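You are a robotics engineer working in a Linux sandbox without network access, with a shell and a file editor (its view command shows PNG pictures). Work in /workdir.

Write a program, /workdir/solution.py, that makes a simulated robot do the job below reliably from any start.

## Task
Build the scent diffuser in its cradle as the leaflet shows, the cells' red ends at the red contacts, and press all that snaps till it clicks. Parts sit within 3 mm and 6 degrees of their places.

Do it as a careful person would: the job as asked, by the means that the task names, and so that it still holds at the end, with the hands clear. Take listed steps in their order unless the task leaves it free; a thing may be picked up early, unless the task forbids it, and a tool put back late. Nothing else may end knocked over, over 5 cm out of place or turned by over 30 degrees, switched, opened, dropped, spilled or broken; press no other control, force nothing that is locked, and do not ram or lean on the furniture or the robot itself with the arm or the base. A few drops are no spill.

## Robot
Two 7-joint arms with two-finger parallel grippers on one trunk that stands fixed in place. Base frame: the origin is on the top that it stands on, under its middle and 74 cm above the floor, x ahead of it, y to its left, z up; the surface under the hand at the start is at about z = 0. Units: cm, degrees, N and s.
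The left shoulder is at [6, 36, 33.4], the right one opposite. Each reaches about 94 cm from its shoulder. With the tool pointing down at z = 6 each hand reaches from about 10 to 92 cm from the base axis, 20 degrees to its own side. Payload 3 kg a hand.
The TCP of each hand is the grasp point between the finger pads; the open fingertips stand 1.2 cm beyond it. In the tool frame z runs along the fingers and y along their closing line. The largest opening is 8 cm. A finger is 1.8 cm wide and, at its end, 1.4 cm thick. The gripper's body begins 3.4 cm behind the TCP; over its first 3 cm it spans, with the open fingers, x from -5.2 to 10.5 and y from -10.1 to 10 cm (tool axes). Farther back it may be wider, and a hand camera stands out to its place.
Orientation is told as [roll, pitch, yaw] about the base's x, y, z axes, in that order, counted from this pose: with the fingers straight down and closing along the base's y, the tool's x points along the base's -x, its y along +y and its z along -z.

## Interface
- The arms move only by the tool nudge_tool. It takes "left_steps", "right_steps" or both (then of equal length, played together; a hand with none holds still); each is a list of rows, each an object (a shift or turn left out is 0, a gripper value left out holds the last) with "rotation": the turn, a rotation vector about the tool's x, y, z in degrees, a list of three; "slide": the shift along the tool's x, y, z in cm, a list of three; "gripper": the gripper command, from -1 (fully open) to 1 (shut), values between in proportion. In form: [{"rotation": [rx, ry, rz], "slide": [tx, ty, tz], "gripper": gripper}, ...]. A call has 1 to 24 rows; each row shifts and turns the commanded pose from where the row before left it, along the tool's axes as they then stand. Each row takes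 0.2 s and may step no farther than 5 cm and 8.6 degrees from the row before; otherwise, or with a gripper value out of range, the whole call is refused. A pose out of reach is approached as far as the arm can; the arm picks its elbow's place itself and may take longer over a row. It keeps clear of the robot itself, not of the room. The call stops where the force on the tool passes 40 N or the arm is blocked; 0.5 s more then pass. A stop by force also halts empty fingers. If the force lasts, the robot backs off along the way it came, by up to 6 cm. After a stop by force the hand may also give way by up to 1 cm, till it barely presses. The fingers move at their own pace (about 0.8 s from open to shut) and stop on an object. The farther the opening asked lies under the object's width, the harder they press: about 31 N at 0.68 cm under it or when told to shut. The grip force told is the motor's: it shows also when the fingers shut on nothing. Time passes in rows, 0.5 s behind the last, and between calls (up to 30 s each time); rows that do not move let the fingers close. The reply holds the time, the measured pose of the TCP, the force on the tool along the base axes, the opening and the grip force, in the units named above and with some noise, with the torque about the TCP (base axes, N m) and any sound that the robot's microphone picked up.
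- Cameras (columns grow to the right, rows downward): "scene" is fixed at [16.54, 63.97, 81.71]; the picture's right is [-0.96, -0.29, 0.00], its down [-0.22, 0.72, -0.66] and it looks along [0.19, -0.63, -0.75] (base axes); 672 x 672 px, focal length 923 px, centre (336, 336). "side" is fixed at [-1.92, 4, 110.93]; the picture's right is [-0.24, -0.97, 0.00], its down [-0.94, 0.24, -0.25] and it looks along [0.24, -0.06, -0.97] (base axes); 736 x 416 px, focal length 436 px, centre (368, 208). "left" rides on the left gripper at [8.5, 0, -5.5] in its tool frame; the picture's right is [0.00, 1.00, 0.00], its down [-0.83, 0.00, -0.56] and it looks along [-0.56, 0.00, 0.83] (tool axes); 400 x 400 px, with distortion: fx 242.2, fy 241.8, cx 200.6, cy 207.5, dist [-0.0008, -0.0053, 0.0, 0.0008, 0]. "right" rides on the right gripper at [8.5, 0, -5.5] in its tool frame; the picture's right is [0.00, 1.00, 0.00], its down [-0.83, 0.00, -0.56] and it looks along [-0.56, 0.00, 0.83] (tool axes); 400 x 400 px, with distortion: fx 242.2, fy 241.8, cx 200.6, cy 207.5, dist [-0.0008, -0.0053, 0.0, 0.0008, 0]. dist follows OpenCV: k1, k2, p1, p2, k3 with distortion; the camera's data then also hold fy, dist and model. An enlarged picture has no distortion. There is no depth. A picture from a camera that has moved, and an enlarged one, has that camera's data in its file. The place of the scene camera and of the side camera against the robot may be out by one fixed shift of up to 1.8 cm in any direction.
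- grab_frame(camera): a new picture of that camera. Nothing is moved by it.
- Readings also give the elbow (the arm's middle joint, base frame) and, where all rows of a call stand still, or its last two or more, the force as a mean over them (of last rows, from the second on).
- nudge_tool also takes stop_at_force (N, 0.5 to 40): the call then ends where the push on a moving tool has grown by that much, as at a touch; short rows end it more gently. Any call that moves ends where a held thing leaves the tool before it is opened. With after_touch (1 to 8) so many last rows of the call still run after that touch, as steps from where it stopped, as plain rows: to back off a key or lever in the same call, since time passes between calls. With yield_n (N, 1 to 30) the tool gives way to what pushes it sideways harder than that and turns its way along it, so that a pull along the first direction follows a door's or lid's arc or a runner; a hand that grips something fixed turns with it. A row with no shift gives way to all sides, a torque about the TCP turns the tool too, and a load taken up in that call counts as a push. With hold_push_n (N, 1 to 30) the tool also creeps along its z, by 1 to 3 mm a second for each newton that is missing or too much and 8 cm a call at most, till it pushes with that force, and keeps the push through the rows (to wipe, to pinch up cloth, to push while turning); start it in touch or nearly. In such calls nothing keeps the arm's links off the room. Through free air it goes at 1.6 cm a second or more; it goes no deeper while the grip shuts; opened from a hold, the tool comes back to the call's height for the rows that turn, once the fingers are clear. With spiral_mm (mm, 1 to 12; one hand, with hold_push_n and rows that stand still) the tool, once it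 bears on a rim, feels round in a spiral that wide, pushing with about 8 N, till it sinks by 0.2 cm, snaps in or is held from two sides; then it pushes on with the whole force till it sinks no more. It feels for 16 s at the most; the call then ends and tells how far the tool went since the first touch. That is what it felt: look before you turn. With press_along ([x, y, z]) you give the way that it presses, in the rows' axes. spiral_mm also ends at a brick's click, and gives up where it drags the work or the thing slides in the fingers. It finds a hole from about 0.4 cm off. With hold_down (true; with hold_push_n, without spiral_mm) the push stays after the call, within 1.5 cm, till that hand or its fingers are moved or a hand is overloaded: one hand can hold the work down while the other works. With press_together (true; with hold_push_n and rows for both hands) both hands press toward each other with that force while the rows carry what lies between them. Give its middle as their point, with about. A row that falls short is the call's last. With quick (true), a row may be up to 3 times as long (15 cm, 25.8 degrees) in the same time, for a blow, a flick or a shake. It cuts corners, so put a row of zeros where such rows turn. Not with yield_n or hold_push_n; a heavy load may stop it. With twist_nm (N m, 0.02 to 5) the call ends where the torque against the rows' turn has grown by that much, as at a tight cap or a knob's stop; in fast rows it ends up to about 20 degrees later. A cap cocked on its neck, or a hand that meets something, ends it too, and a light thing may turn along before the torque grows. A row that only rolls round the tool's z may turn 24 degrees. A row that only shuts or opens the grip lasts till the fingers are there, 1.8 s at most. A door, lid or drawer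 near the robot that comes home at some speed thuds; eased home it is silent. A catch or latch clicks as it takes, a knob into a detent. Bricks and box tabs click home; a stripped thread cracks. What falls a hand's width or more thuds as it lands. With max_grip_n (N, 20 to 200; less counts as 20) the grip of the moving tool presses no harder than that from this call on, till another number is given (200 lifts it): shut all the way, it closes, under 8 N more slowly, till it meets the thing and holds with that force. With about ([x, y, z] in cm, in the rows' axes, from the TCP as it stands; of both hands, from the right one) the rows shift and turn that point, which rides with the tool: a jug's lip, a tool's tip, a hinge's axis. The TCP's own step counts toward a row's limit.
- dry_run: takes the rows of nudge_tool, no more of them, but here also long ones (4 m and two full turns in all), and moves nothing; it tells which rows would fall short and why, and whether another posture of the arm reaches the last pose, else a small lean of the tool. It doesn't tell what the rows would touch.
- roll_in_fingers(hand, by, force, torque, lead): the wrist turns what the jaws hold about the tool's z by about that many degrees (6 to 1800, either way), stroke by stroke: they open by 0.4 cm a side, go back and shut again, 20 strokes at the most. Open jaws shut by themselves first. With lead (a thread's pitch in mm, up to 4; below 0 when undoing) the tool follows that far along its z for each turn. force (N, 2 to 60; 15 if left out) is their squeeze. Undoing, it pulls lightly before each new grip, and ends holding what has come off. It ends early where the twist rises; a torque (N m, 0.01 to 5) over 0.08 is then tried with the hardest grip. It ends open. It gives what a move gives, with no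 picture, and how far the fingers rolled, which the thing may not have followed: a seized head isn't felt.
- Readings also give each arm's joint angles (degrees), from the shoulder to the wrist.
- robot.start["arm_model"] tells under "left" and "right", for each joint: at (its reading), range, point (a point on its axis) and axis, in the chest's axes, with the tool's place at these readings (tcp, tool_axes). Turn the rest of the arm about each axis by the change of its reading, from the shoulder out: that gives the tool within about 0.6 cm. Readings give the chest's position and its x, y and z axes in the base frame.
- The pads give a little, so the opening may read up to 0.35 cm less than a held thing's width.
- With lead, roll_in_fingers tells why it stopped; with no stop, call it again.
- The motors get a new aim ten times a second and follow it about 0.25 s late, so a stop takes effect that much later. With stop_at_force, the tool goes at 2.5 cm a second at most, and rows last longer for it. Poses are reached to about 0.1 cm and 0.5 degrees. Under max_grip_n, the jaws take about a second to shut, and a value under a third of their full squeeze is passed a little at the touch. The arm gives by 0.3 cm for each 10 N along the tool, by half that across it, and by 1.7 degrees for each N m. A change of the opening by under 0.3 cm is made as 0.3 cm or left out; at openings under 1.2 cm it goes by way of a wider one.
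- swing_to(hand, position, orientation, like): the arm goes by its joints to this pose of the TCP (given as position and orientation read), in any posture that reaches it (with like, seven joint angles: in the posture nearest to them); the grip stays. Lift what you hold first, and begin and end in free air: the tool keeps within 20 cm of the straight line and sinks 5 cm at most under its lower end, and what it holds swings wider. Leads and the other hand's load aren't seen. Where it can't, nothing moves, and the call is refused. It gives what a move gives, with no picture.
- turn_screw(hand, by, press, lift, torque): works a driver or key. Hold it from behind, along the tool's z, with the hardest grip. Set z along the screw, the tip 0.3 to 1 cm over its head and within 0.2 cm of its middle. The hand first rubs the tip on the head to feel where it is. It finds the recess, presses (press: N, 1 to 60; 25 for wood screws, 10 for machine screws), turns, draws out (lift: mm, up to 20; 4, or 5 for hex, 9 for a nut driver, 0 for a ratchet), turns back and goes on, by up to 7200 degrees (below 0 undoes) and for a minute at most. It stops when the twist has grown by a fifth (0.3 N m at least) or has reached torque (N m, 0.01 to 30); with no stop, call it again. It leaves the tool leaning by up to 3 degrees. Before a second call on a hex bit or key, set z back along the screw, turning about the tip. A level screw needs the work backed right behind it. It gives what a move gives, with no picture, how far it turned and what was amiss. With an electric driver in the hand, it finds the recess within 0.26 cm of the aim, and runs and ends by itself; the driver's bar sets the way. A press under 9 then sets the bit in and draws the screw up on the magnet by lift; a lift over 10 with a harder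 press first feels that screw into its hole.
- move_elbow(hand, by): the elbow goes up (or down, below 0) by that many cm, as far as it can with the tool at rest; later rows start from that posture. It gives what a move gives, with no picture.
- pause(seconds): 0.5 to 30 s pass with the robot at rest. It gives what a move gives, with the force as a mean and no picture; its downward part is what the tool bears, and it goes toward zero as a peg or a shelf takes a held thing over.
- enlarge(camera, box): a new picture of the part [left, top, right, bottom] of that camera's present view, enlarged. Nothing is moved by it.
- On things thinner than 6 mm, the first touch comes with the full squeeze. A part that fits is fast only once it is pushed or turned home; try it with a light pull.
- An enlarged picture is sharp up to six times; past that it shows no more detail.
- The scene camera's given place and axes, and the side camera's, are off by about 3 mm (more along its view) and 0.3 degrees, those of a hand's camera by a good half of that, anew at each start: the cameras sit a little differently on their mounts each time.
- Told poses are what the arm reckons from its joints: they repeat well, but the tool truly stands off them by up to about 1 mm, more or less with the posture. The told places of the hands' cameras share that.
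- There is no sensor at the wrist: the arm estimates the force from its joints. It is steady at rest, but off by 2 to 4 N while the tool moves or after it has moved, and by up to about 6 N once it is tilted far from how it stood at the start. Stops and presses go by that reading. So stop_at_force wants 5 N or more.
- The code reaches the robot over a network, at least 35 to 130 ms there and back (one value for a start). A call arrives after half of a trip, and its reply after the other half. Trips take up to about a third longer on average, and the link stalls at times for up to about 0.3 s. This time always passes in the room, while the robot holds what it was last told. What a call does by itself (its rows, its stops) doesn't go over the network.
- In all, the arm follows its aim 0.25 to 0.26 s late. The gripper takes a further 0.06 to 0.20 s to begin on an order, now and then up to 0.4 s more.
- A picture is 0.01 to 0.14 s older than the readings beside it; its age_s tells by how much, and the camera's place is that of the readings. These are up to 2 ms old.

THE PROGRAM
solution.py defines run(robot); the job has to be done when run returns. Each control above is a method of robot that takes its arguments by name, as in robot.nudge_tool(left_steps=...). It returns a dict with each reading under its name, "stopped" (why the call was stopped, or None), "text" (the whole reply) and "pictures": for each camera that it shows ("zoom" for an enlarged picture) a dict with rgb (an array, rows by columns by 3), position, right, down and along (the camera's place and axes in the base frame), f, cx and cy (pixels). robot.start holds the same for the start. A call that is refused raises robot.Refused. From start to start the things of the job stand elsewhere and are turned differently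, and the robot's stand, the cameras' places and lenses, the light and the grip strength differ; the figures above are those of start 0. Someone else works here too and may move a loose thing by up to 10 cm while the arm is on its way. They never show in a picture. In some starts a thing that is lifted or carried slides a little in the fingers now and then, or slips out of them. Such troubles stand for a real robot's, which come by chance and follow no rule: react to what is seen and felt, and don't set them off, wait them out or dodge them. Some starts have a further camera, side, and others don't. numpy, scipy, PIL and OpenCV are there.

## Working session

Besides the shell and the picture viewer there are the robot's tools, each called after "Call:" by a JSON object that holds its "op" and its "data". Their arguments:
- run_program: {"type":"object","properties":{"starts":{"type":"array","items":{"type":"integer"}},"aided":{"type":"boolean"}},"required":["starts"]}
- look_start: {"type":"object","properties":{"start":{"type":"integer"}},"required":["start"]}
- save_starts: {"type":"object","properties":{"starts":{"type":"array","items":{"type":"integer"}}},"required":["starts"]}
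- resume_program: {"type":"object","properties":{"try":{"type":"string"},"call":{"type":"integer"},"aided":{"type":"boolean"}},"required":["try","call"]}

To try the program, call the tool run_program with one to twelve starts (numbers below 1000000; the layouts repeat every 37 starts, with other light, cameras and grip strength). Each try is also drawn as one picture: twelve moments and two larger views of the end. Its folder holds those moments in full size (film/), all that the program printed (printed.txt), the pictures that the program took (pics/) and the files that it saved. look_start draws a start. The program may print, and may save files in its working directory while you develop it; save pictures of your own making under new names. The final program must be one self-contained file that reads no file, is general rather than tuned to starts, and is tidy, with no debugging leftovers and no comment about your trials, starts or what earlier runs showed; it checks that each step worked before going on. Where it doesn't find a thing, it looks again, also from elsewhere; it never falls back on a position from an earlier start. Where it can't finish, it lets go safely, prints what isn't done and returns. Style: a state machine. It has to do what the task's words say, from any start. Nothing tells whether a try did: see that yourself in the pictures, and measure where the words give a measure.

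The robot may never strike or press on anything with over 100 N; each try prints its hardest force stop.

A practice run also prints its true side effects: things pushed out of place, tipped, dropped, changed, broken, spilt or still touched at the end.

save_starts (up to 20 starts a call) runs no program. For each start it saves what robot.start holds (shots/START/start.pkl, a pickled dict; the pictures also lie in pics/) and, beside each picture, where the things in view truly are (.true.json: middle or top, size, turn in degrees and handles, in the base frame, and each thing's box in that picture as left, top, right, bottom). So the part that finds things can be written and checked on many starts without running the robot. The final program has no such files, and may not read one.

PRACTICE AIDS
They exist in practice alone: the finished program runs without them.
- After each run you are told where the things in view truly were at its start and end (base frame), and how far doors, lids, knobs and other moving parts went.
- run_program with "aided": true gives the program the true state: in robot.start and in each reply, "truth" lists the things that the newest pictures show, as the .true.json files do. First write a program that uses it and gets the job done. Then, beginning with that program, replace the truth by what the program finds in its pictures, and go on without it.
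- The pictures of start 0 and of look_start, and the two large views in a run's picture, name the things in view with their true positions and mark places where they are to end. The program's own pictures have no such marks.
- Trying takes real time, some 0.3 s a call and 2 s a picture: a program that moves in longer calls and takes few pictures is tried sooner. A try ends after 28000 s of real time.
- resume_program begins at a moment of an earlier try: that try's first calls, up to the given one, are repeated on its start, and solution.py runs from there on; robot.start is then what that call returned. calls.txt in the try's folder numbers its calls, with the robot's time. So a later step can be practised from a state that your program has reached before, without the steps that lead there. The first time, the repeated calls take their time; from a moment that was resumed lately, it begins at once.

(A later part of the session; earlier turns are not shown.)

View /workdir/tmp/ends_095.png

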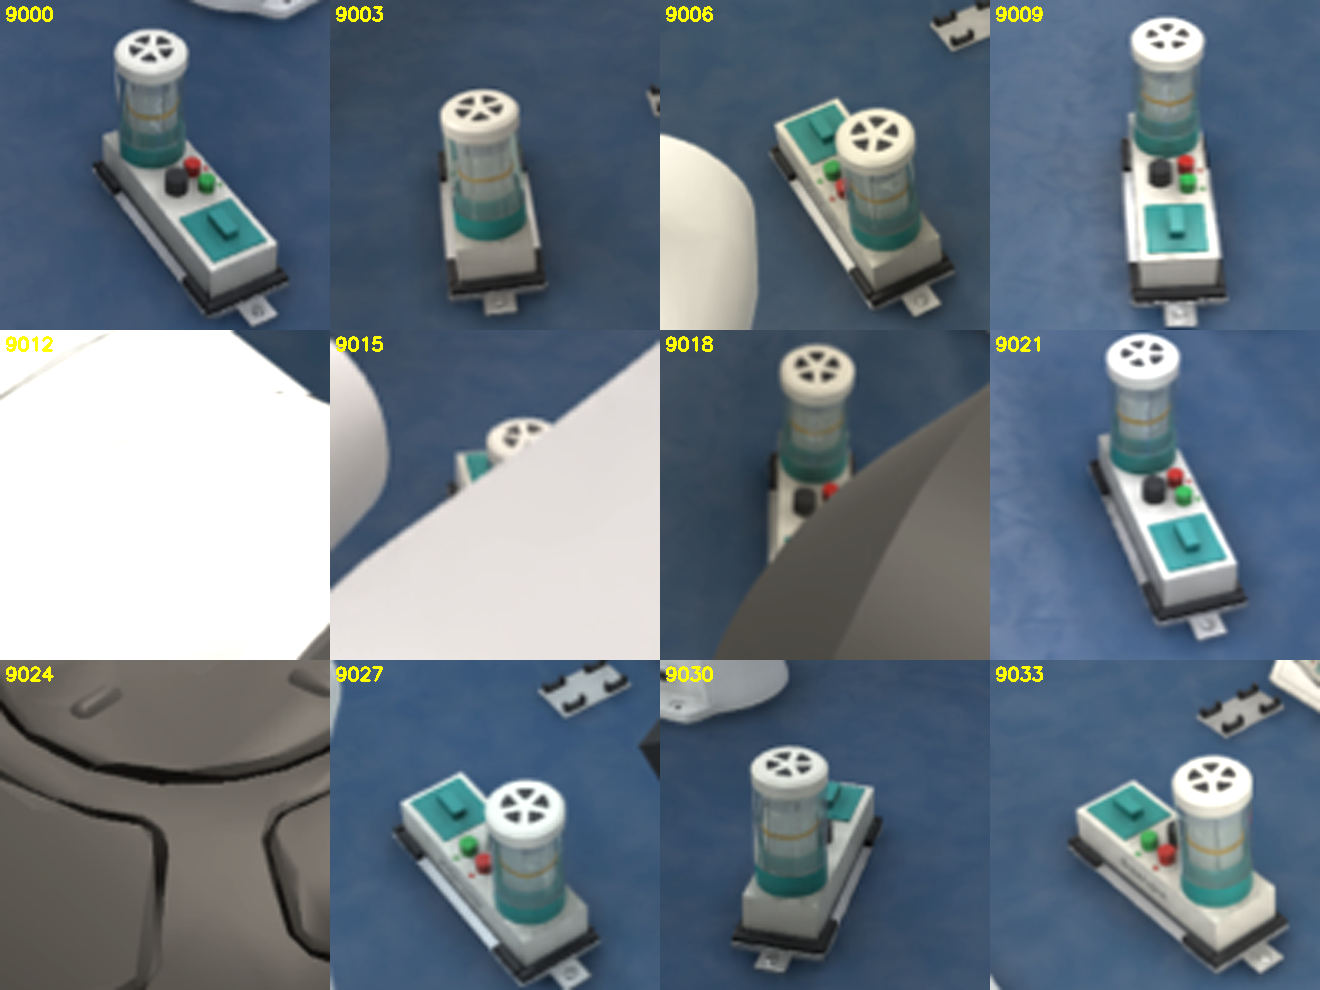

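Call:
{"op": "run_program", "data": {"starts": [10000,10003,10006,10009,10012,10015,10018,10021,10024,10027,10030,10033]}}

```text
start 10000: the program ran to its end; ended at 1467 s after 1198 calls; force stops 0; side effects: none; picture: runs/096_start10000/film.png
truly, at the start (base frame, cm): diffuser chassis middle [19.3, 5.2, 1.6], turned -55.0 degrees; small fan middle [46.7, 16.3, 0.5], turned -97.0 degrees; circuit board middle [49.5, 6.2, 1.4], turned -125.0 degrees; filter pad middle [50.4, -44.9, 0.5], turned 61.0 degrees; scented tube bundle middle [43.3, -58.2, 3.4], turned 96.0 degrees; fan retainer middle [19.0, -19.7, 0.5], turned -44.0 degrees; fan retainer middle [53.9, -35.6, 0.5], turned -157.0 degrees; battery cell middle [34.7, -7.9, 0.7], turned -118.0 degrees; battery cell middle [41.8, -4.3, 0.7], turned -6.0 degrees; diffuser cover middle [23.3, -56.2, 1.7], turned 126.0 degrees; battery hatch middle [37.3, -21.7, 0.8], turned -167.0 degrees; speed knob middle [48.8, -61.3, 0.8], turned 2.0 degrees; green key cap middle [20.2, -28.5, 0.6], turned 106.0 degrees; red key cap middle [27.2, -40.1, 0.6], turned -6.0 degrees; turret cup middle [29.6, -74.4, 1.7], turned 123.0 degrees; clear sleeve middle [50.0, -21.4, 2.8], turned -89.0 degrees
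truly, at the end (base frame, cm): diffuser chassis middle [29.5, -26.0, 2.2], turned -90.0 degrees; small fan middle [29.5, -31.5, 2.6], turned 0.0 degrees; circuit board middle [29.5, -26.0, 4.0], turned -89.0 degrees; filter pad middle [50.4, -44.9, 0.5], turned 61.0 degrees; scented tube bundle middle [43.3, -58.2, 3.4], turned 96.0 degrees; fan retainer middle [31.1, -33.1, 3.6], turned -59.0 degrees; fan retainer middle [27.9, -29.9, 3.6], turned 86.0 degrees; battery cell middle [30.6, -20.4, 2.9], turned -90.0 degrees; battery cell middle [28.4, -20.4, 2.9], turned -90.0 degrees; diffuser cover middle [29.5, -26.0, 3.2], turned -90.0 degrees; battery hatch middle [29.4, -20.4, 4.8], turned -90.0 degrees; speed knob middle [48.8, -61.3, 0.8], turned 2.0 degrees; green key cap middle [20.2, -28.5, 0.6], turned 106.0 degrees; red key cap middle [28.2, -27.1, 5.1], turned 99.0 degrees; turret cup middle [29.6, -74.4, 1.7], turned 123.0 degrees; clear sleeve middle [50.0, -21.4, 2.8], turned -89.0 degrees
fan retainer, approach: the fan retainer is not where it was
cell, carry: the part is gone from the fingers
green key cap, approach: no way to the place
green key cap, approach: no way to the place
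green key cap, approach: no way to the place
green key cap, approach: no way to the place
green key cap, grasp: the fingers didn't get round the part
green key cap, approach: no way to the place
green key cap, approach: no way to the place
green key cap, approach: no way to the place
green key cap, approach: no way to the place
green key cap, grasp: the fingers didn't get round the part
green key cap, approach: no way to the place
green key cap, approach: no way to the place
green key cap, plan: no way to take the part
green key cap, approach: no way to the place
green key cap, approach: no way to the place
green key cap, approach: no way to the place
green key cap, approach: no way to the place
green key cap, grasp: the fingers didn't get round the part
green key cap, approach: no way to the place
green key cap, approach: no way to the place
green key cap, approach: no way to the place
green key cap, approach: no way to the place
green key cap, approach: no way to the place
green key cap, grasp: the fingers didn't get round the part
green key cap, approach: no way to the place
green key cap, approach: no way to the place
green key cap, plan: no way to take the part
green key cap, plan: this step has taken too many tries
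Not done: green key cap, speed knob, filter pad, turret cup, tube bundle, clear sleeve, vent cap

start 10003: the program ran to its end; ended at 1492 s after 1461 calls; force stops 0; side effects: none; picture: runs/096_start10003/film.png
truly, at the start (base frame, cm): diffuser chassis middle [13.3, 14.6, 1.6], turned -155.0 degrees; small fan middle [43.4, 7.8, 0.5], turned 60.0 degrees; circuit board middle [31.3, 35.9, 1.4], turned -66.0 degrees; filter pad middle [44.2, -7.2, 0.5], turned 99.0 degrees; scented tube bundle middle [31.8, -33.3, 3.4], turned 95.0 degrees; fan retainer middle [42.6, 2.2, 0.5], turned 43.0 degrees; fan retainer middle [55.2, 32.4, 0.5], turned 152.0 degrees; battery cell middle [34.9, 20.7, 0.7], turned 10.0 degrees; battery cell middle [42.6, 18.6, 0.7], turned 87.0 degrees; diffuser cover middle [16.4, -18.3, 1.7], turned -15.0 degrees; battery hatch middle [36.7, 45.4, 0.8], turned 105.0 degrees; speed knob middle [27.2, 22.9, 0.8], turned 14.0 degrees; green key cap middle [31.9, -17.4, 0.6], turned -69.0 degrees; red key cap middle [37.6, 4.8, 0.6], turned -70.0 degrees; turret cup middle [15.5, -3.5, 1.7], turned -128.0 degrees; clear sleeve middle [60.9, -27.9, 2.8], turned 96.0 degrees
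truly, at the end (base frame, cm): diffuser chassis middle [29.5, 4.0, 2.2], turned -90.0 degrees; small fan middle [29.5, -1.5, 2.6], turned 90.0 degrees; circuit board middle [29.5, 4.0, 4.0], turned -90.0 degrees; filter pad middle [29.4, -1.4, 4.9], turned 140.0 degrees; scented tube bundle middle [29.4, -1.6, 8.9], turned 54.0 degrees; fan retainer middle [27.9, 0.1, 3.6], turned 63.0 degrees; battery cell middle [30.6, 9.6, 2.9], turned -90.0 degrees; battery cell middle [28.4, 9.6, 2.9], turned -90.0 degrees; diffuser cover middle [29.5, 4.0, 3.2], turned -90.0 degrees; battery hatch middle [29.5, 9.6, 4.8], turned -90.0 degrees; speed knob middle [30.3, 4.0, 5.3], turned 118.0 degrees; red key cap middle [28.1, 2.9, 5.1], turned 5.0 degrees; turret cup middle [29.5, -1.5, 6.1], turned 126.0 degrees; clear sleeve middle [29.5, -1.5, 9.7], turned -36.0 degrees; vent cap middle [29.5, -1.5, 13.5], turned 54.0 degrees; wedge cap middle [33.4, 73.2, 1.0], turned -70.0 degrees
clear sleeve, approach: no way to the place
The diffuser is built.

start 10006: the program ran to its end; ended at 1513 s after 1466 calls; force stops 0; side effects: none; picture: runs/096_start10006/film.png
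truly, at the start (base frame, cm): diffuser chassis middle [9.1, 15.3, 1.6], turned -176.0 degrees; small fan middle [44.4, 26.7, 0.5], turned 160.0 degrees; circuit board middle [29.5, 33.6, 1.4], turned 69.0 degrees; filter pad middle [38.2, 1.8, 0.5], turned -102.0 degrees; scented tube bundle middle [32.5, -29.7, 3.4], turned 113.0 degrees; fan retainer middle [41.9, -11.1, 0.5], turned -23.0 degrees; fan retainer middle [24.5, 15.0, 0.5], turned 5.0 degrees; battery cell middle [29.6, 13.4, 0.7], turned -163.0 degrees; battery cell middle [48.6, 17.9, 0.7], turned -68.0 degrees; diffuser cover middle [50.1, -35.2, 1.7], turned 21.0 degrees; battery hatch middle [46.0, 2.1, 0.8], turned -141.0 degrees; speed knob middle [36.5, -13.2, 0.8], turned 64.0 degrees; green key cap middle [31.2, -7.6, 0.6], turned 121.0 degrees; red key cap middle [36.5, 6.5, 0.6], turned -87.0 degrees; turret cup middle [23.8, -30.1, 1.7], turned -153.0 degrees; clear sleeve middle [34.2, -19.4, 2.8], turned 83.0 degrees
truly, at the end (base frame, cm): diffuser chassis middle [24.5, -1.0, 2.2], turned -90.0 degrees; small fan middle [24.5, -6.4, 2.6], turned 89.0 degrees; circuit board middle [24.6, -1.0, 4.0], turned -90.0 degrees; filter pad middle [24.5, -6.5, 4.9], turned -88.0 degrees; scented tube bundle middle [24.5, -6.5, 8.9], turned 54.0 degrees; battery cell middle [25.6, 4.6, 2.9], turned -90.0 degrees; battery cell middle [23.4, 4.6, 2.9], turned -90.0 degrees; diffuser cover middle [24.5, -1.0, 3.2], turned -90.0 degrees; battery hatch middle [24.5, 4.6, 4.8], turned -90.0 degrees; speed knob middle [25.4, -1.0, 5.3], turned -176.0 degrees; green key cap middle [23.3, 0.1, 5.1], turned 77.0 degrees; red key cap middle [23.3, -2.1, 5.1], turned -163.0 degrees; turret cup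 middle [24.6, -6.5, 6.1], turned -18.0 degrees; clear sleeve middle [24.6, -6.5, 9.7], turned -7.0 degrees; vent cap middle [24.6, -6.5, 13.5], turned -162.0 degrees
The diffuser is built.

start 10009: the program ran to its end; ended at 1229 s after 1302 calls; force stops 0; side effects: none; picture: runs/096_start10009/film.png
truly, at the start (base frame, cm): diffuser chassis middle [26.1, 19.6, 1.6], turned -167.0 degrees; small fan middle [50.4, -22.1, 0.5], turned 97.0 degrees; circuit board middle [45.7, 29.2, 1.4], turned -153.0 degrees; filter pad middle [39.1, -17.4, 0.5], turned -115.0 degrees; scented tube bundle middle [40.7, -42.6, 3.4], turned 95.0 degrees; fan retainer middle [24.4, 11.3, 0.5], turned -98.0 degrees; fan retainer middle [54.3, 28.2, 0.5], turned 50.0 degrees; battery cell middle [39.2, 7.9, 0.7], turned 133.0 degrees; battery cell middle [40.0, -5.8, 0.7], turned -138.0 degrees; diffuser cover middle [23.1, -26.5, 1.7], turned -48.0 degrees; battery hatch middle [41.8, 18.0, 0.8], turned -123.0 degrees; speed knob middle [48.7, 18.5, 0.8], turned 13.0 degrees; green key cap middle [47.1, -12.8, 0.6], turned -86.0 degrees; red key cap middle [44.2, 2.9, 0.6], turned 88.0 degrees; turret cup middle [41.9, -29.2, 1.7], turned -157.0 degrees; clear sleeve middle [52.0, -34.6, 2.8], turned -71.0 degrees
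truly, at the end (base frame, cm): diffuser chassis middle [29.5, -5.9, 2.2], turned -90.0 degrees; small fan middle [29.5, -11.5, 2.6], turned -90.0 degrees; circuit board middle [29.5, -6.0, 4.0], turned -90.0 degrees; filter pad middle [29.5, -11.5, 4.9], turned -80.0 degrees; scented tube bundle middle [29.6, -11.4, 8.9], turned 126.0 degrees; fan retainer middle [31.2, -13.0, 3.6], turned -52.0 degrees; fan retainer middle [27.9, -9.8, 3.6], turned -108.0 degrees; battery cell middle [28.4, -0.3, 2.9], turned -90.0 degrees; battery cell middle [30.6, -0.3, 2.9], turned -90.0 degrees; diffuser cover middle [29.5, -5.9, 3.2], turned -89.0 degrees; battery hatch middle [29.5, -0.3, 4.8], turned -89.0 degrees; speed knob middle [30.3, -6.0, 5.3], turned -77.0 degrees; green key cap middle [28.2, -4.9, 5.1], turned -11.0 degrees; red key cap middle [28.2, -7.1, 5.1], turned 43.0 degrees; turret cup middle [29.6, -11.4, 6.1], turned -161.0 degrees; clear sleeve middle [29.6, -11.4, 9.7], turned -51.0 degrees
fan retainer, grasp: the fingers didn't get the part
The diffuser is built.

start 10012: the program ran to its end; ended at 1542 s after 1542 calls; force stops 0; side effects: none; picture: runs/096_start10012/film.png
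truly, at the start (base frame, cm): diffuser chassis middle [9.4, 14.2, 1.6], turned -115.0 degrees; small fan middle [51.1, 5.6, 0.5], turned 91.0 degrees; circuit board middle [46.8, 31.2, 1.4], turned -96.0 degrees; filter pad middle [43.6, -22.1, 0.5], turned 6.0 degrees; scented tube bundle middle [30.1, -33.5, 3.4], turned 63.0 degrees; fan retainer middle [48.4, 25.1, 0.5], turned -161.0 degrees; fan retainer middle [35.9, -8.6, 0.5], turned 56.0 degrees; battery cell middle [33.7, 19.5, 0.7], turned -23.0 degrees; battery cell middle [41.9, 13.8, 0.7], turned -12.0 degrees; diffuser cover middle [15.3, -11.4, 1.7], turned -159.0 degrees; battery hatch middle [36.8, 35.7, 0.8], turned 67.0 degrees; speed knob middle [20.2, 12.5, 0.8], turned -21.0 degrees; green key cap middle [44.8, 6.1, 0.6], turned -160.0 degrees; red key cap middle [24.0, 18.8, 0.6], turned 114.0 degrees; turret cup middle [21.7, 0.5, 1.7], turned -21.0 degrees; clear sleeve middle [43.6, -11.5, 2.8], turned -101.0 degrees
truly, at the end (base frame, cm): diffuser chassis middle [29.5, 4.1, 2.2], turned -90.0 degrees; small fan middle [29.6, -1.5, 2.6], turned -180.0 degrees; circuit board middle [29.6, 4.0, 4.0], turned -90.0 degrees; filter pad middle [29.6, -1.4, 4.9], turned 71.0 degrees; scented tube bundle middle [29.5, -1.6, 8.9], turned 54.0 degrees; fan retainer middle [27.9, 0.2, 3.6], turned -23.0 degrees; battery cell middle [28.4, 9.7, 2.9], turned -90.0 degrees; battery cell middle [30.6, 9.7, 2.9], turned -90.0 degrees; diffuser cover middle [29.5, 4.1, 3.2], turned -90.0 degrees; battery hatch middle [29.5, 9.7, 4.8], turned 90.0 degrees; speed knob middle [30.4, 4.0, 5.3], turned 129.0 degrees; green key cap middle [28.3, 5.1, 5.1], turned -145.0 degrees; red key cap middle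 [28.3, 2.9, 5.1], turned 98.0 degrees; turret cup middle [29.5, -1.4, 6.1], turned 54.0 degrees; clear sleeve middle [29.5, -1.4, 9.7], turned 104.0 degrees; vent cap middle [29.5, -1.4, 13.5], turned -90.0 degrees
fan retainer, approach: the fan retainer is not where it was
clear sleeve, align: the part has slid in the fingers
The diffuser is built.

start 10015: the program ran to its end; ended at 1292 s after 1379 calls; force stops 0; side effects: none; picture: runs/096_start10015/film.png
truly, at the start (base frame, cm): diffuser chassis middle [16.6, 16.7, 1.6], turned 25.0 degrees; small fan middle [23.4, 36.9, 0.5], turned -133.0 degrees; circuit board middle [41.6, 45.4, 1.4], turned 85.0 degrees; filter pad middle [44.8, -19.3, 0.5], turned -175.0 degrees; scented tube bundle middle [34.6, -17.7, 3.4], turned 111.0 degrees; fan retainer middle [44.8, 11.3, 0.5], turned -42.0 degrees; fan retainer middle [18.1, 26.4, 0.5], turned 79.0 degrees; battery cell middle [42.5, 4.1, 0.7], turned 58.0 degrees; battery cell middle [40.8, 16.2, 0.7], turned 31.0 degrees; diffuser cover middle [22.4, -22.2, 1.7], turned -84.0 degrees; battery hatch middle [36.2, 33.8, 0.8], turned -107.0 degrees; speed knob middle [32.3, 23.1, 0.8], turned -75.0 degrees; green key cap middle [37.0, -3.4, 0.6], turned -110.0 degrees; red key cap middle [23.5, 3.8, 0.6], turned -7.0 degrees; turret cup middle [41.2, -35.4, 1.7], turned -17.0 degrees; clear sleeve middle [44.9, -11.6, 2.8], turned -115.0 degrees
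truly, at the end (base frame, cm): diffuser chassis middle [29.5, 4.0, 2.2], turned -90.0 degrees; small fan middle [29.5, -1.4, 2.6], turned -90.0 degrees; circuit board middle [29.5, 4.1, 4.0], turned -91.0 degrees; filter pad middle [29.6, -1.5, 4.9], turned -154.0 degrees; scented tube bundle middle [29.5, -1.6, 8.9], turned 55.0 degrees; battery cell middle [28.4, 9.6, 2.9], turned -90.0 degrees; battery cell middle [30.6, 9.6, 2.9], turned -90.0 degrees; diffuser cover middle [29.5, 4.0, 3.2], turned -90.0 degrees; battery hatch middle [29.5, 9.6, 4.8], turned -90.0 degrees; speed knob middle [30.3, 4.1, 5.3], turned -120.0 degrees; green key cap middle [28.2, 5.2, 5.1], turned -171.0 degrees; red key cap middle [28.2, 3.0, 5.1], turned 67.0 degrees; turret cup middle [29.5, -1.5, 6.1], turned 54.0 degrees; clear sleeve middle [29.5, -1.5, 9.7], turned -5.0 degrees; vent cap middle [29.5, -1.5, 13.5], turned -162.0 degrees
fan, approach: the fan is not where it was
The diffuser is built.

start 10018: the program ran to its end; ended at 1788 s after 1766 calls; force stops 0; side effects: none; picture: runs/096_start10018/film.png
truly, at the start (base frame, cm): diffuser chassis middle [33.1, 49.1, 1.6], turned 36.0 degrees; small fan middle [16.8, 2.4, 0.5], turned 179.0 degrees; circuit board middle [39.6, 33.5, 1.4], turned -103.0 degrees; filter pad middle [13.2, -25.2, 0.5], turned -117.0 degrees; scented tube bundle middle [27.5, -25.1, 3.4], turned 118.0 degrees; fan retainer middle [60.2, 35.0, 0.5], turned 139.0 degrees; fan retainer middle [38.8, 17.5, 0.5], turned 81.0 degrees; battery cell middle [40.2, 11.8, 0.7], turned -169.0 degrees; battery cell middle [35.6, 26.9, 0.7], turned 147.0 degrees; diffuser cover middle [17.2, -10.0, 1.7], turned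 147.0 degrees; battery hatch middle [19.4, 32.8, 0.8], turned -39.0 degrees; speed knob middle [36.8, -7.7, 0.8], turned 176.0 degrees; green key cap middle [34.4, 18.7, 0.6], turned 168.0 degrees; red key cap middle [33.2, 13.9, 0.6], turned 121.0 degrees; turret cup middle [32.7, -1.7, 1.7], turned -94.0 degrees; clear sleeve middle [49.5, -26.6, 2.8], turned -155.0 degrees
truly, at the end (base frame, cm): diffuser chassis middle [24.5, 9.0, 2.2], turned -90.0 degrees; small fan middle [24.5, 3.6, 2.6], turned -90.0 degrees; circuit board middle [24.6, 9.0, 4.0], turned -90.0 degrees; filter pad middle [24.5, 3.5, 4.9], turned 3.0 degrees; scented tube bundle middle [24.4, 3.5, 8.9], turned 54.0 degrees; fan retainer middle [22.9, 5.1, 3.6], turned 44.0 degrees; fan retainer middle [26.1, 1.9, 3.6], turned 81.0 degrees; battery cell middle [25.6, 14.6, 2.9], turned -90.0 degrees; battery cell middle [23.4, 14.6, 2.9], turned -89.0 degrees; diffuser cover middle [24.5, 9.0, 3.2], turned -90.0 degrees; battery hatch middle [24.6, 14.6, 4.8], turned 90.0 degrees; speed knob middle [25.4, 9.0, 5.3], turned -94.0 degrees; green key cap middle [23.3, 10.1, 5.1], turned 94.0 degrees; red key cap middle [23.3, 7.9, 5.1], turned 17.0 degrees; turret cup middle [24.5, 3.5, 6.1], turned -162.0 degrees; clear sleeve middle [24.5, 3.5, 9.7], turned -70.0 degrees
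chassis, align: the part is gone from the fingers
filter pad, approach: no way to the place
filter pad, approach: no way to the place
filter pad, approach: no way to the place
tube bundle, carry: the part is gone from the fingers
vent cap, carry: the part is gone from the fingers
The diffuser is built.

start 10021: the program ran to its end; ended at 2055 s after 1627 calls; force stops 1, the hardest at 60 N; side effects: df bundle on the floor; picture: runs/096_start10021/film.png
truly, at the start (base frame, cm): diffuser chassis middle [27.7, 34.0, 1.6], turned -74.0 degrees; small fan middle [21.9, 13.8, 0.5], turned 125.0 degrees; circuit board middle [39.5, 47.9, 1.4], turned -51.0 degrees; filter pad middle [38.4, 16.0, 0.5], turned 110.0 degrees; scented tube bundle middle [28.7, -28.3, 3.4], turned 55.0 degrees; fan retainer middle [36.7, 20.8, 0.5], turned -20.0 degrees; fan retainer middle [43.9, 30.2, 0.5], turned 44.0 degrees; battery cell middle [38.2, 27.4, 0.7], turned -48.0 degrees; battery cell middle [45.7, 40.2, 0.7], turned -93.0 degrees; diffuser cover middle [11.0, -15.9, 1.7], turned -57.0 degrees; battery hatch middle [58.4, 37.5, 0.8], turned -113.0 degrees; speed knob middle [45.6, 34.1, 0.8], turned -95.0 degrees; green key cap middle [41.9, 2.4, 0.6], turned -162.0 degrees; red key cap middle [43.7, 10.3, 0.6], turned -34.0 degrees; turret cup middle [50.0, -20.5, 1.7], turned 175.0 degrees; clear sleeve middle [40.6, -27.2, 2.8], turned -139.0 degrees
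truly, at the end (base frame, cm): diffuser chassis middle [29.5, 9.0, 2.2], turned -90.0 degrees; circuit board middle [29.5, 9.0, 4.0], turned -90.0 degrees; filter pad middle [29.4, 3.5, 4.9], turned -110.0 degrees; scented tube bundle middle [72.0, -89.7, -70.6], turned -49.0 degrees; fan retainer middle [31.1, 1.9, 3.6], turned 10.0 degrees; fan retainer middle [27.9, 5.1, 3.6], turned -16.0 degrees; battery cell middle [30.6, 14.6, 2.9], turned -90.0 degrees; battery cell middle [28.4, 14.6, 2.9], turned -90.0 degrees; diffuser cover middle [29.5, 9.0, 3.2], turned -90.0 degrees; battery hatch middle [29.5, 14.6, 4.8], turned 91.0 degrees; speed knob middle [30.3, 9.0, 5.3], turned -20.0 degrees; green key cap middle [28.2, 10.1, 5.1], turned 168.0 degrees; red key cap middle [28.2, 7.9, 5.1], turned -93.0 degrees; turret cup middle [29.5, 3.5, 6.1], turned -90.0 degrees; clear sleeve middle [40.6, -27.2, 2.8], turned -139.0 degrees; vent cap middle [37.2, -5.6, 1.0], turned 17.0 degrees
tube bundle, carry: the part is gone from the fingers
tube bundle, set_down: no way to the place
tube bundle, set_down: no way to the place
tube bundle, set_down: no way to the place
tube bundle, set_down: no way to the place
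tube bundle, set_down: no way to the place
tube bundle, set_down: no way to the place
tube bundle, set_down: no way to the place
tube bundle, set_down: no way to the place
tube bundle, set_down: no way to the place
tube bundle, set_down: no way to the place
tube bundle, set_down: no way to the place
tube bundle, set_down: no way to the place
tube bundle, set_down: no way to the place
tube bundle, set_down: no way to the place
tube bundle, set_down: no way to the place
tube bundle, set_down: no way to the place
tube bundle, set_down: no way to the place
tube bundle, set_down: no way to the place
tube bundle, set_down: no way to the place
tube bundle, set_down: no way to the place
tube bundle, set_down: no way to the place
tube bundle, set_down: no way to the place
tube bundle, set_down: no way to the place
Not done: tube bundle, clear sleeve, vent cap

start 10024: the program ran to its end; ended at 1354 s after 1386 calls; force stops 0; side effects: none; picture: runs/096_start10024/film.png
truly, at the start (base frame, cm): diffuser chassis middle [19.7, 29.7, 1.6], turned 68.0 degrees; small fan middle [46.5, 2.4, 0.5], turned 108.0 degrees; circuit board middle [41.7, 48.9, 1.4], turned 77.0 degrees; filter pad middle [19.5, 1.8, 0.5], turned -36.0 degrees; scented tube bundle middle [38.2, -31.6, 3.4], turned 71.0 degrees; fan retainer middle [18.3, 7.6, 0.5], turned -114.0 degrees; fan retainer middle [37.3, 30.8, 0.5], turned 103.0 degrees; battery cell middle [43.5, 18.8, 0.7], turned -51.0 degrees; battery cell middle [42.4, 25.6, 0.7], turned 171.0 degrees; diffuser cover middle [15.9, -15.4, 1.7], turned -34.0 degrees; battery hatch middle [35.3, 19.5, 0.8], turned -70.0 degrees; speed knob middle [57.6, 28.5, 0.8], turned 88.0 degrees; green key cap middle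 [20.4, 12.0, 0.6], turned 9.0 degrees; red key cap middle [33.3, 30.5, 0.6], turned 69.0 degrees; turret cup middle [38.5, 6.6, 1.7], turned -133.0 degrees; clear sleeve middle [40.7, -21.7, 2.8], turned 24.0 degrees
truly, at the end (base frame, cm): diffuser chassis middle [29.5, 4.0, 2.2], turned -90.0 degrees; small fan middle [29.5, -1.4, 2.6], turned 90.0 degrees; circuit board middle [29.4, 4.0, 4.0], turned -90.0 degrees; filter pad middle [29.4, -1.4, 4.9], turned -56.0 degrees; scented tube bundle middle [29.4, -1.4, 8.9], turned -18.0 degrees; battery cell middle [28.4, 9.6, 2.9], turned -89.0 degrees; battery cell middle [30.6, 9.6, 2.9], turned -90.0 degrees; diffuser cover middle [29.5, 4.0, 3.2], turned -90.0 degrees; battery hatch middle [29.5, 9.6, 4.8], turned -90.0 degrees; speed knob middle [30.2, 4.0, 5.3], turned -48.0 degrees; turret cup middle [29.5, -1.5, 6.1], turned -18.0 degrees; clear sleeve middle [29.5, -1.5, 9.7], turned -74.0 degrees; vent cap middle [29.5, -1.5, 13.5], turned 127.0 degrees; wedge cap middle [33.4, 73.2, 1.0], turned -70.0 degrees; wedge cap middle [33.5, 66.6, 1.0], turned -125.0 degrees
chassis, set_down: the part is gone from the fingers
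circuit board, approach: no way to the place
The diffuser is built.

start 10027: the program ran to its end; ended at 1384 s after 1484 calls; force stops 0; side effects: none; picture: runs/096_start10027/film.png
truly, at the start (base frame, cm): diffuser chassis middle [15.6, 13.9, 1.6], turned 117.0 degrees; small fan middle [48.7, 0.5, 0.5], turned 138.0 degrees; circuit board middle [31.3, 12.1, 1.4], turned -80.0 degrees; filter pad middle [10.3, -16.5, 0.5], turned -90.0 degrees; scented tube bundle middle [47.0, -35.9, 3.4], turned 119.0 degrees; fan retainer middle [42.5, -5.5, 0.5], turned -102.0 degrees; fan retainer middle [53.1, 12.9, 0.5], turned -128.0 degrees; battery cell middle [43.0, 8.9, 0.7], turned 102.0 degrees; battery cell middle [42.7, 16.7, 0.7], turned 81.0 degrees; diffuser cover middle [30.3, -39.5, 1.7], turned 75.0 degrees; battery hatch middle [53.3, 27.5, 0.8], turned -177.0 degrees; speed knob middle [47.1, -11.5, 0.8], turned -176.0 degrees; green key cap middle [51.7, 18.9, 0.6], turned -67.0 degrees; red key cap middle [36.6, -0.7, 0.6], turned 150.0 degrees; turret cup middle [59.2, -31.3, 1.7], turned 145.0 degrees; clear sleeve middle [43.7, -20.0, 2.8], turned -44.0 degrees
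truly, at the end (base frame, cm): diffuser chassis middle [29.5, -6.0, 2.2], turned -90.0 degrees; small fan middle [29.5, -11.4, 2.6], turned 90.0 degrees; circuit board middle [29.5, -5.9, 4.0], turned -90.0 degrees; scented tube bundle middle [29.5, -11.3, 8.9], turned -90.0 degrees; fan retainer middle [31.1, -13.1, 3.6], turned -176.0 degrees; battery cell middle [28.4, -0.4, 2.9], turned -90.0 degrees; battery cell middle [30.6, -0.4, 2.9], turned -90.0 degrees; diffuser cover middle [29.5, -6.0, 3.2], turned -90.0 degrees; battery hatch middle [29.5, -0.4, 4.8], turned 90.0 degrees; speed knob middle [30.3, -5.9, 5.3], turned 169.0 degrees; green key cap middle [28.2, -4.8, 5.1], turned -81.0 degrees; red key cap middle [28.2, -7.0, 5.1], turned -149.0 degrees; turret cup middle [29.6, -11.5, 6.1], turned 126.0 degrees; clear sleeve middle [29.6, -11.5, 9.7], turned 64.0 degrees; vent cap middle [29.6, -11.5, 13.5], turned -18.0 degrees
The diffuser is built.

start 10030: the program ran to its end; ended at 1586 s after 1220 calls; force stops 0; side effects: none; picture: runs/096_start10030/film.png
truly, at the start (base frame, cm): diffuser chassis middle [21.4, -19.1, 1.6], turned -148.0 degrees; small fan middle [37.8, -30.2, 0.5], turned -146.0 degrees; circuit board middle [46.2, -24.1, 1.4], turned 41.0 degrees; filter pad middle [43.7, -47.3, 0.5], turned 65.0 degrees; scented tube bundle middle [43.8, -81.0, 3.4], turned 80.0 degrees; fan retainer middle [38.2, -51.5, 0.5], turned -98.0 degrees; fan retainer middle [33.0, -11.2, 0.5], turned 11.0 degrees; battery cell middle [37.8, -39.2, 0.7], turned 111.0 degrees; battery cell middle [48.2, -37.3, 0.7], turned -42.0 degrees; diffuser cover middle [16.1, -67.8, 1.7], turned -114.0 degrees; battery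 hatch middle [16.6, -49.7, 0.8], turned -156.0 degrees; speed knob middle [52.2, -47.4, 0.8], turned -73.0 degrees; green key cap middle [28.7, -30.6, 0.6], turned -139.0 degrees; red key cap middle [51.9, -54.3, 0.6], turned -9.0 degrees; turret cup middle [57.8, -79.1, 1.7], turned -90.0 degrees; clear sleeve middle [21.8, -83.7, 2.8], turned 55.0 degrees
truly, at the end (base frame, cm): diffuser chassis middle [49.0, -28.6, 2.7], turned 4.0 degrees; small fan middle [37.8, -30.2, 0.5], turned -146.0 degrees; circuit board middle [46.2, -24.0, 1.4], turned 40.0 degrees; filter pad middle [43.7, -47.3, 0.5], turned 65.0 degrees; scented tube bundle middle [43.8, -81.0, 3.4], turned 80.0 degrees; fan retainer middle [38.2, -51.5, 0.5], turned -98.0 degrees; fan retainer middle [33.0, -11.2, 0.5], turned 11.0 degrees; battery cell middle [37.8, -39.2, 0.7], turned 111.0 degrees; battery cell middle [48.2, -37.3, 0.7], turned -42.0 degrees; diffuser cover middle [16.1, -67.8, 1.7], turned -114.0 degrees; battery hatch middle [16.6, -49.7, 0.8], turned -156.0 degrees; speed knob middle [52.2, -47.4, 0.8], turned -73.0 degrees; green key cap middle [28.7, -30.6, 0.6], turned -139.0 degrees; red key cap middle [51.9, -54.3, 0.6], turned -9.0 degrees; turret cup middle [57.8, -79.1, 1.7], turned -90.0 degrees; clear sleeve middle [21.8, -83.7, 2.8], turned 55.0 degrees
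chassis, carry: the part is gone from the fingers
chassis, plan: the chassis doesn't show
chassis, plan: the chassis doesn't show
chassis, plan: the chassis doesn't show
chassis, plan: the chassis doesn't show
chassis, plan: the chassis doesn't show
chassis, plan: the chassis doesn't show
chassis, plan: the chassis doesn't show
chassis, plan: the chassis doesn't show
chassis, plan: the chassis doesn't show
chassis, plan: the chassis doesn't show
chassis, plan: the chassis doesn't show
Not done: chassis, fan, fan retainer, fan retainer, circuit board, cell, cell, cover, battery hatch, red key cap, green key cap, speed knob, filter pad, turret cup, tube bundle, clear sleeve, vent cap

start 10033: the program ran to its end; ended at 1501 s after 1450 calls; force stops 0; side effects: none; picture: runs/096_start10033/film.png
truly, at the start (base frame, cm): diffuser chassis middle [18.3, 14.0, 1.6], turned -35.0 degrees; small fan middle [18.0, -17.1, 0.5], turned 142.0 degrees; circuit board middle [15.6, -0.6, 1.4], turned 58.0 degrees; filter pad middle [36.4, -8.2, 0.5], turned -69.0 degrees; scented tube bundle middle [50.2, -38.8, 3.4], turned 106.0 degrees; fan retainer middle [36.9, -29.6, 0.5], turned 128.0 degrees; fan retainer middle [24.3, -10.9, 0.5], turned 139.0 degrees; battery cell middle [45.7, 8.2, 0.7], turned 79.0 degrees; battery cell middle [50.9, 10.0, 0.7], turned 72.0 degrees; diffuser cover middle [24.5, -47.4, 1.7], turned -38.0 degrees; battery hatch middle [45.2, -13.7, 0.8], turned 71.0 degrees; speed knob middle [41.1, -2.0, 0.8], turned -43.0 degrees; green key cap middle [16.2, -8.0, 0.6], turned -54.0 degrees; red key cap middle [50.3, -6.1, 0.6], turned -61.0 degrees; turret cup middle [35.4, -61.7, 1.7], turned -95.0 degrees;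 clear sleeve middle [44.6, -27.7, 2.8], turned -61.0 degrees
truly, at the end (base frame, cm): diffuser chassis middle [29.5, -16.0, 2.2], turned -90.0 degrees; small fan middle [29.6, -21.5, 2.6], turned 90.0 degrees; circuit board middle [29.6, -16.0, 4.0], turned -89.0 degrees; filter pad middle [29.6, -21.4, 4.9], turned 117.0 degrees; scented tube bundle middle [29.6, -21.5, 8.9], turned 126.0 degrees; battery cell middle [28.4, -10.4, 2.9], turned -90.0 degrees; battery cell middle [30.6, -10.4, 2.9], turned -90.0 degrees; diffuser cover middle [29.5, -16.0, 3.2], turned -90.0 degrees; battery hatch middle [29.5, -10.4, 4.8], turned 90.0 degrees; speed knob middle [30.4, -16.0, 5.3], turned -87.0 degrees; green key cap middle [28.2, -14.9, 5.1], turned 97.0 degrees; red key cap middle [28.3, -17.1, 5.1], turned -165.0 degrees; turret cup middle [29.6, -21.5, 6.1], turned -18.0 degrees; clear sleeve middle [29.6, -21.5, 9.7], turned -3.0 degrees; vent cap middle [29.6, -21.5, 13.5], turned 54.0 degrees; open wedge tube middle [36.5, 82.7, 3.2], turned -90.0 degrees
cell, set_down: the part is gone from the fingers
filter pad, carry: the part is gone from the fingers
The diffuser is built.
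```

```bash
cd /workdir; sed -n 1130,1627p runs/096_start10021/calls.txt | awk '{k=substr($4,1,3); if(k==p){n++} else {if(p) printf "%s:%s%s ", f,p,(n>1?"x"n:""); f=$1; p=k; n=1}} END{printf "%s:%sx%d\n",f,p,n}' | cut -c1-2600; sed -n 60,110p runs/096_start10030/calls.txt | awk '{printf "%s:%s:%s ", $1,$2,substr($4,1,3)}'; python - <<'EOF'
import cv2,glob,numpy as np
a=sorted(glob.glob('runs/096_start10021/film/*.png'))[-3:]; b=sorted(glob.glob('runs/096_start10030/film/*.png'))[-1:]
print(a,b); I=[cv2.imread(f) for f in a+b]; cv2.imwrite('tmp/v.png',np.vstack([np.hstack(I[:2]),np.hstack(I[2:])]))
EOF
```

```text
1130:nudx2 1132:enlx4 1136:mov 1137:dry 1138:nudx2 1140:swi 1141:mov 1142:dry 1143:nudx5 1148:enlx4 1152:mov 1153:dry 1154:nudx4 1158:swix2 1160:mov 1161:dry 1162:nudx2 1164:enlx4 1168:mov 1169:dry 1170:nudx2 1172:swi 1173:mov 1174:dry 1175:nudx4 1179:enlx4 1183:mov 1184:dry 1185:nudx4 1189:swix2 1191:mov 1192:dry 1193:nudx2 1195:enlx4 1199:mov 1200:dry 1201:nudx2 1203:swi 1204:mov 1205:dry 1206:nudx4 1210:enlx4 1214:mov 1215:dry 1216:nudx4 1220:swix2 1222:mov 1223:dry 1224:nudx2 1226:enlx4 1230:mov 1231:dry 1232:nudx2 1234:swi 1235:mov 1236:dry 1237:nudx4 1241:enlx4 1245:mov 1246:dry 1247:nudx4 1251:swix2 1253:mov 1254:dry 1255:nudx2 1257:enlx4 1261:mov 1262:dry 1263:nudx2 1265:swi 1266:mov 1267:dry 1268:nudx5 1273:enlx4 1277:mov 1278:dry 1279:nudx4 1283:swix2 1285:mov 1286:dry 1287:nudx2 1289:enlx4 1293:mov 1294:dry 1295:nudx2 1297:swi 1298:mov 1299:dry 1300:nudx4 1304:enlx4 1308:mov 1309:dry 1310:nudx4 1314:swix2 1316:mov 1317:dry 1318:nudx2 1320:enlx4 1324:mov 1325:dry 1326:nudx2 1328:swi 1329:mov 1330:dry 1331:nudx4 1335:enlx4 1339:mov 1340:dry 1341:nudx4 1345:swix2 1347:mov 1348:dry 1349:nudx2 1351:enlx4 1355:mov 1356:dry 1357:nudx2 1359:swi 1360:mov 1361:dry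 1362:nudx5 1367:enlx4 1371:mov 1372:dry 1373:nudx4 1377:swix2 1379:mov 1380:dry 1381:nudx2 1383:enlx4 1387:mov 1388:dry 1389:nudx2 1391:swi 1392:mov 1393:dry 1394:nudx4 1398:enlx4 1402:mov 1403:dry 1404:nudx4 1408:swix2 1410:mov 1411:dry 1412:nudx2 1414:enlx4 1418:mov 1419:dry 1420:nudx2 1422:swi 1423:mov 1424:dry 1425:nudx4 1429:enlx4 1433:mov 1434:dry 1435:nudx4 1439:swix2 1441:mov 1442:dry 1443:nudx2 1445:enlx4 1449:mov 1450:dry 1451:nudx2 1453:swi 1454:mov 1455:dry 1456:nudx4 1460:enlx4 1464:mov 1465:dry 1466:nudx4 1470:swix2 1472:mov 1473:dry 1474:nudx2 1476:enlx4 1480:nudx11 1491:pau 1492:nud 1493:enlx4 1497:movx2 1499:dry 1500:nudx2 1502:mov 1503:enlx4 1507:mov 1508:enlx4 1512:mov 1513:enlx4 1517:mov 1518:enlx4 1522:mov 1523:enlx4 1527:mov 1528:enlx4 1532:mov 1533:enlx4 1537:mov 1538:enlx4 1542:mov 1543:enlx4 1547:mov 1548:enlx4 1552:mov 1553:enlx4 1557:mov 1558:enlx4 1562:mov 1563:enlx4 1567:mov 1568:enlx4 1572:mov 1573:enlx4 1577:mov 1578:enlx4 1582:mov 1583:enlx4 1587:mov 1588:enlx4 1592:mov 1593:enlx4 1597:mov 1598:enlx4 1602:mov 1603:enlx4 1607:mov 1608:enlx4 1612:movx2 1614:nudx10 1624:mov 1625:dry 1626:nudx2
60:81.4:enl 61:81.5:enl 62:81.6:enl 63:81.7:enl 64:83.4:nud 65:84.6:nud 66:85.5:nud 67:88.5:nud 68:89.3:nud 69:90.1:nud 70:90.9:nud 71:91.7:nud 72:93.2:nud 73:94.3:pau 74:95.3:nud 75:95.4:enl 76:95.5:enl 77:95.6:enl 78:95.8:enl 79:97.6:mov 80:97.7:dry 81:99.3:nud 82:104.0:nud 83:105.6:nud 84:105.7:enl 85:105.8:enl 86:105.9:enl 87:106.0:enl 88:108.4:nud 89:109.2:nud 90:110.8:nud 91:111.8:nud 92:113.0:nud 93:113.8:nud 94:115.2:mov 95:115.3:dry 96:116.3:nud 97:122.5:nud 98:124.3:nud 99:127.4:swi 100:130.2:swi 101:131.1:mov 102:131.2:dry 103:136.7:nud 104:137.5:nud 105:137.6:enl 106:137.7:enl 107:139.3:nud 108:140.3:nud 109:141.1:nud 110:141.9:nud ['runs/096_start10021/film/09_1388s.png',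 'runs/096_start10021/film/10_1714s.png', 'runs/096_start10021/film/11_2055s.png'] ['runs/096_start10030/film/11_1586s.png']
```

View /workdir/tmp/v.png

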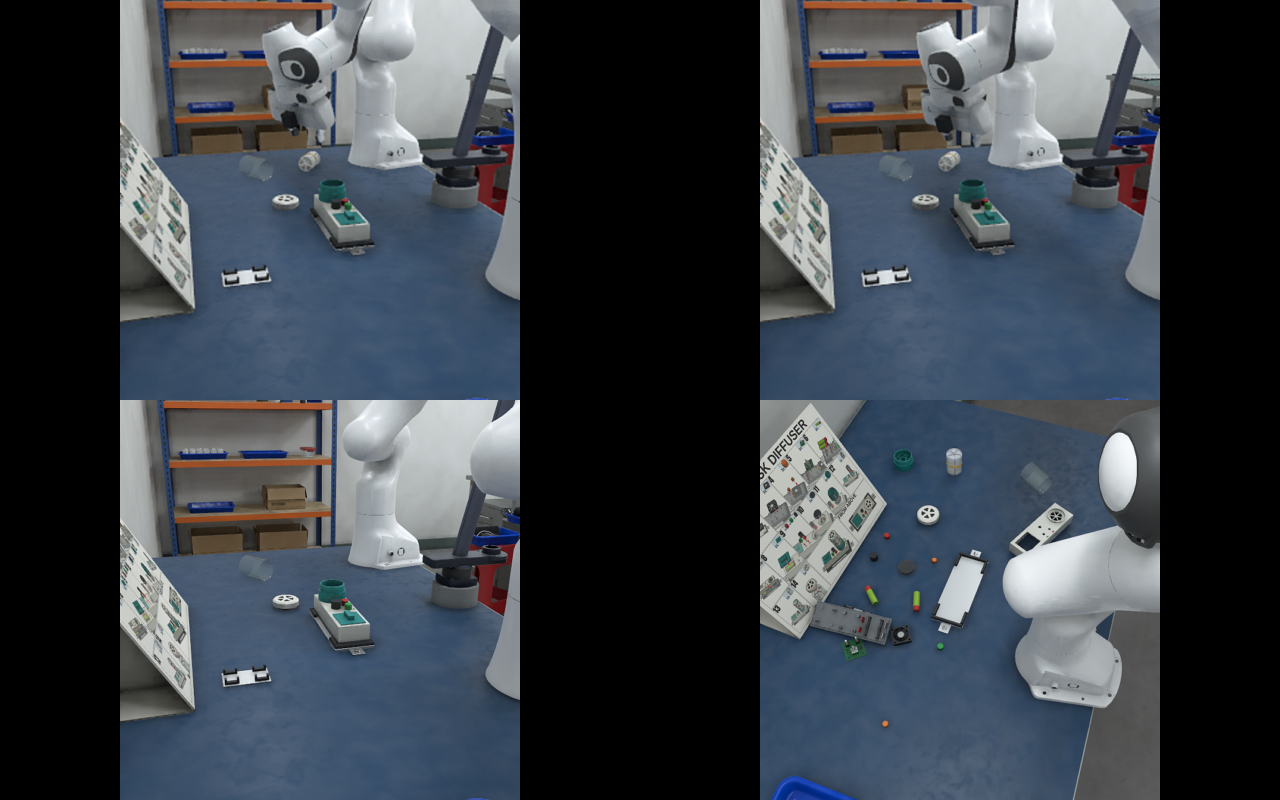

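Call:
{"op": "save_starts", "data": {"starts": [10000,10021,10030]}}

```text
shots/10000: start.pkl, pics/000_scene.true.json, pics/000_right.true.json, pics/000_left.true.json, pics/000_side.true.json
shots/10021: start.pkl, pics/000_scene.true.json, pics/000_right.true.json, pics/000_left.true.json, pics/000_side.true.json
shots/10030: start.pkl, pics/000_scene.true.json, pics/000_right.true.json, pics/000_left.true.json, pics/000_side.true.json
```

```bash
cd /workdir; ls; wc -l src/*; cmp solution.py tmp/solution_final_095.py && echo same; ls runs/096
```

```text
__pycache__
build.sh
dev
old
pics
runs
shots
solution.py
src
start0
tmp
   254 src/a_geometry.py
   171 src/b_shapes.py
   175 src/c_fitting.py
   266 src/d_hand.py
   171 src/e_kit.py
   290 src/f_finding.py
   184 src/g_bench.py
   291 src/h_planning.py
   632 src/i_machine.py
  2434 total
samels: cannot access 'runs/096': No such file or directory
```

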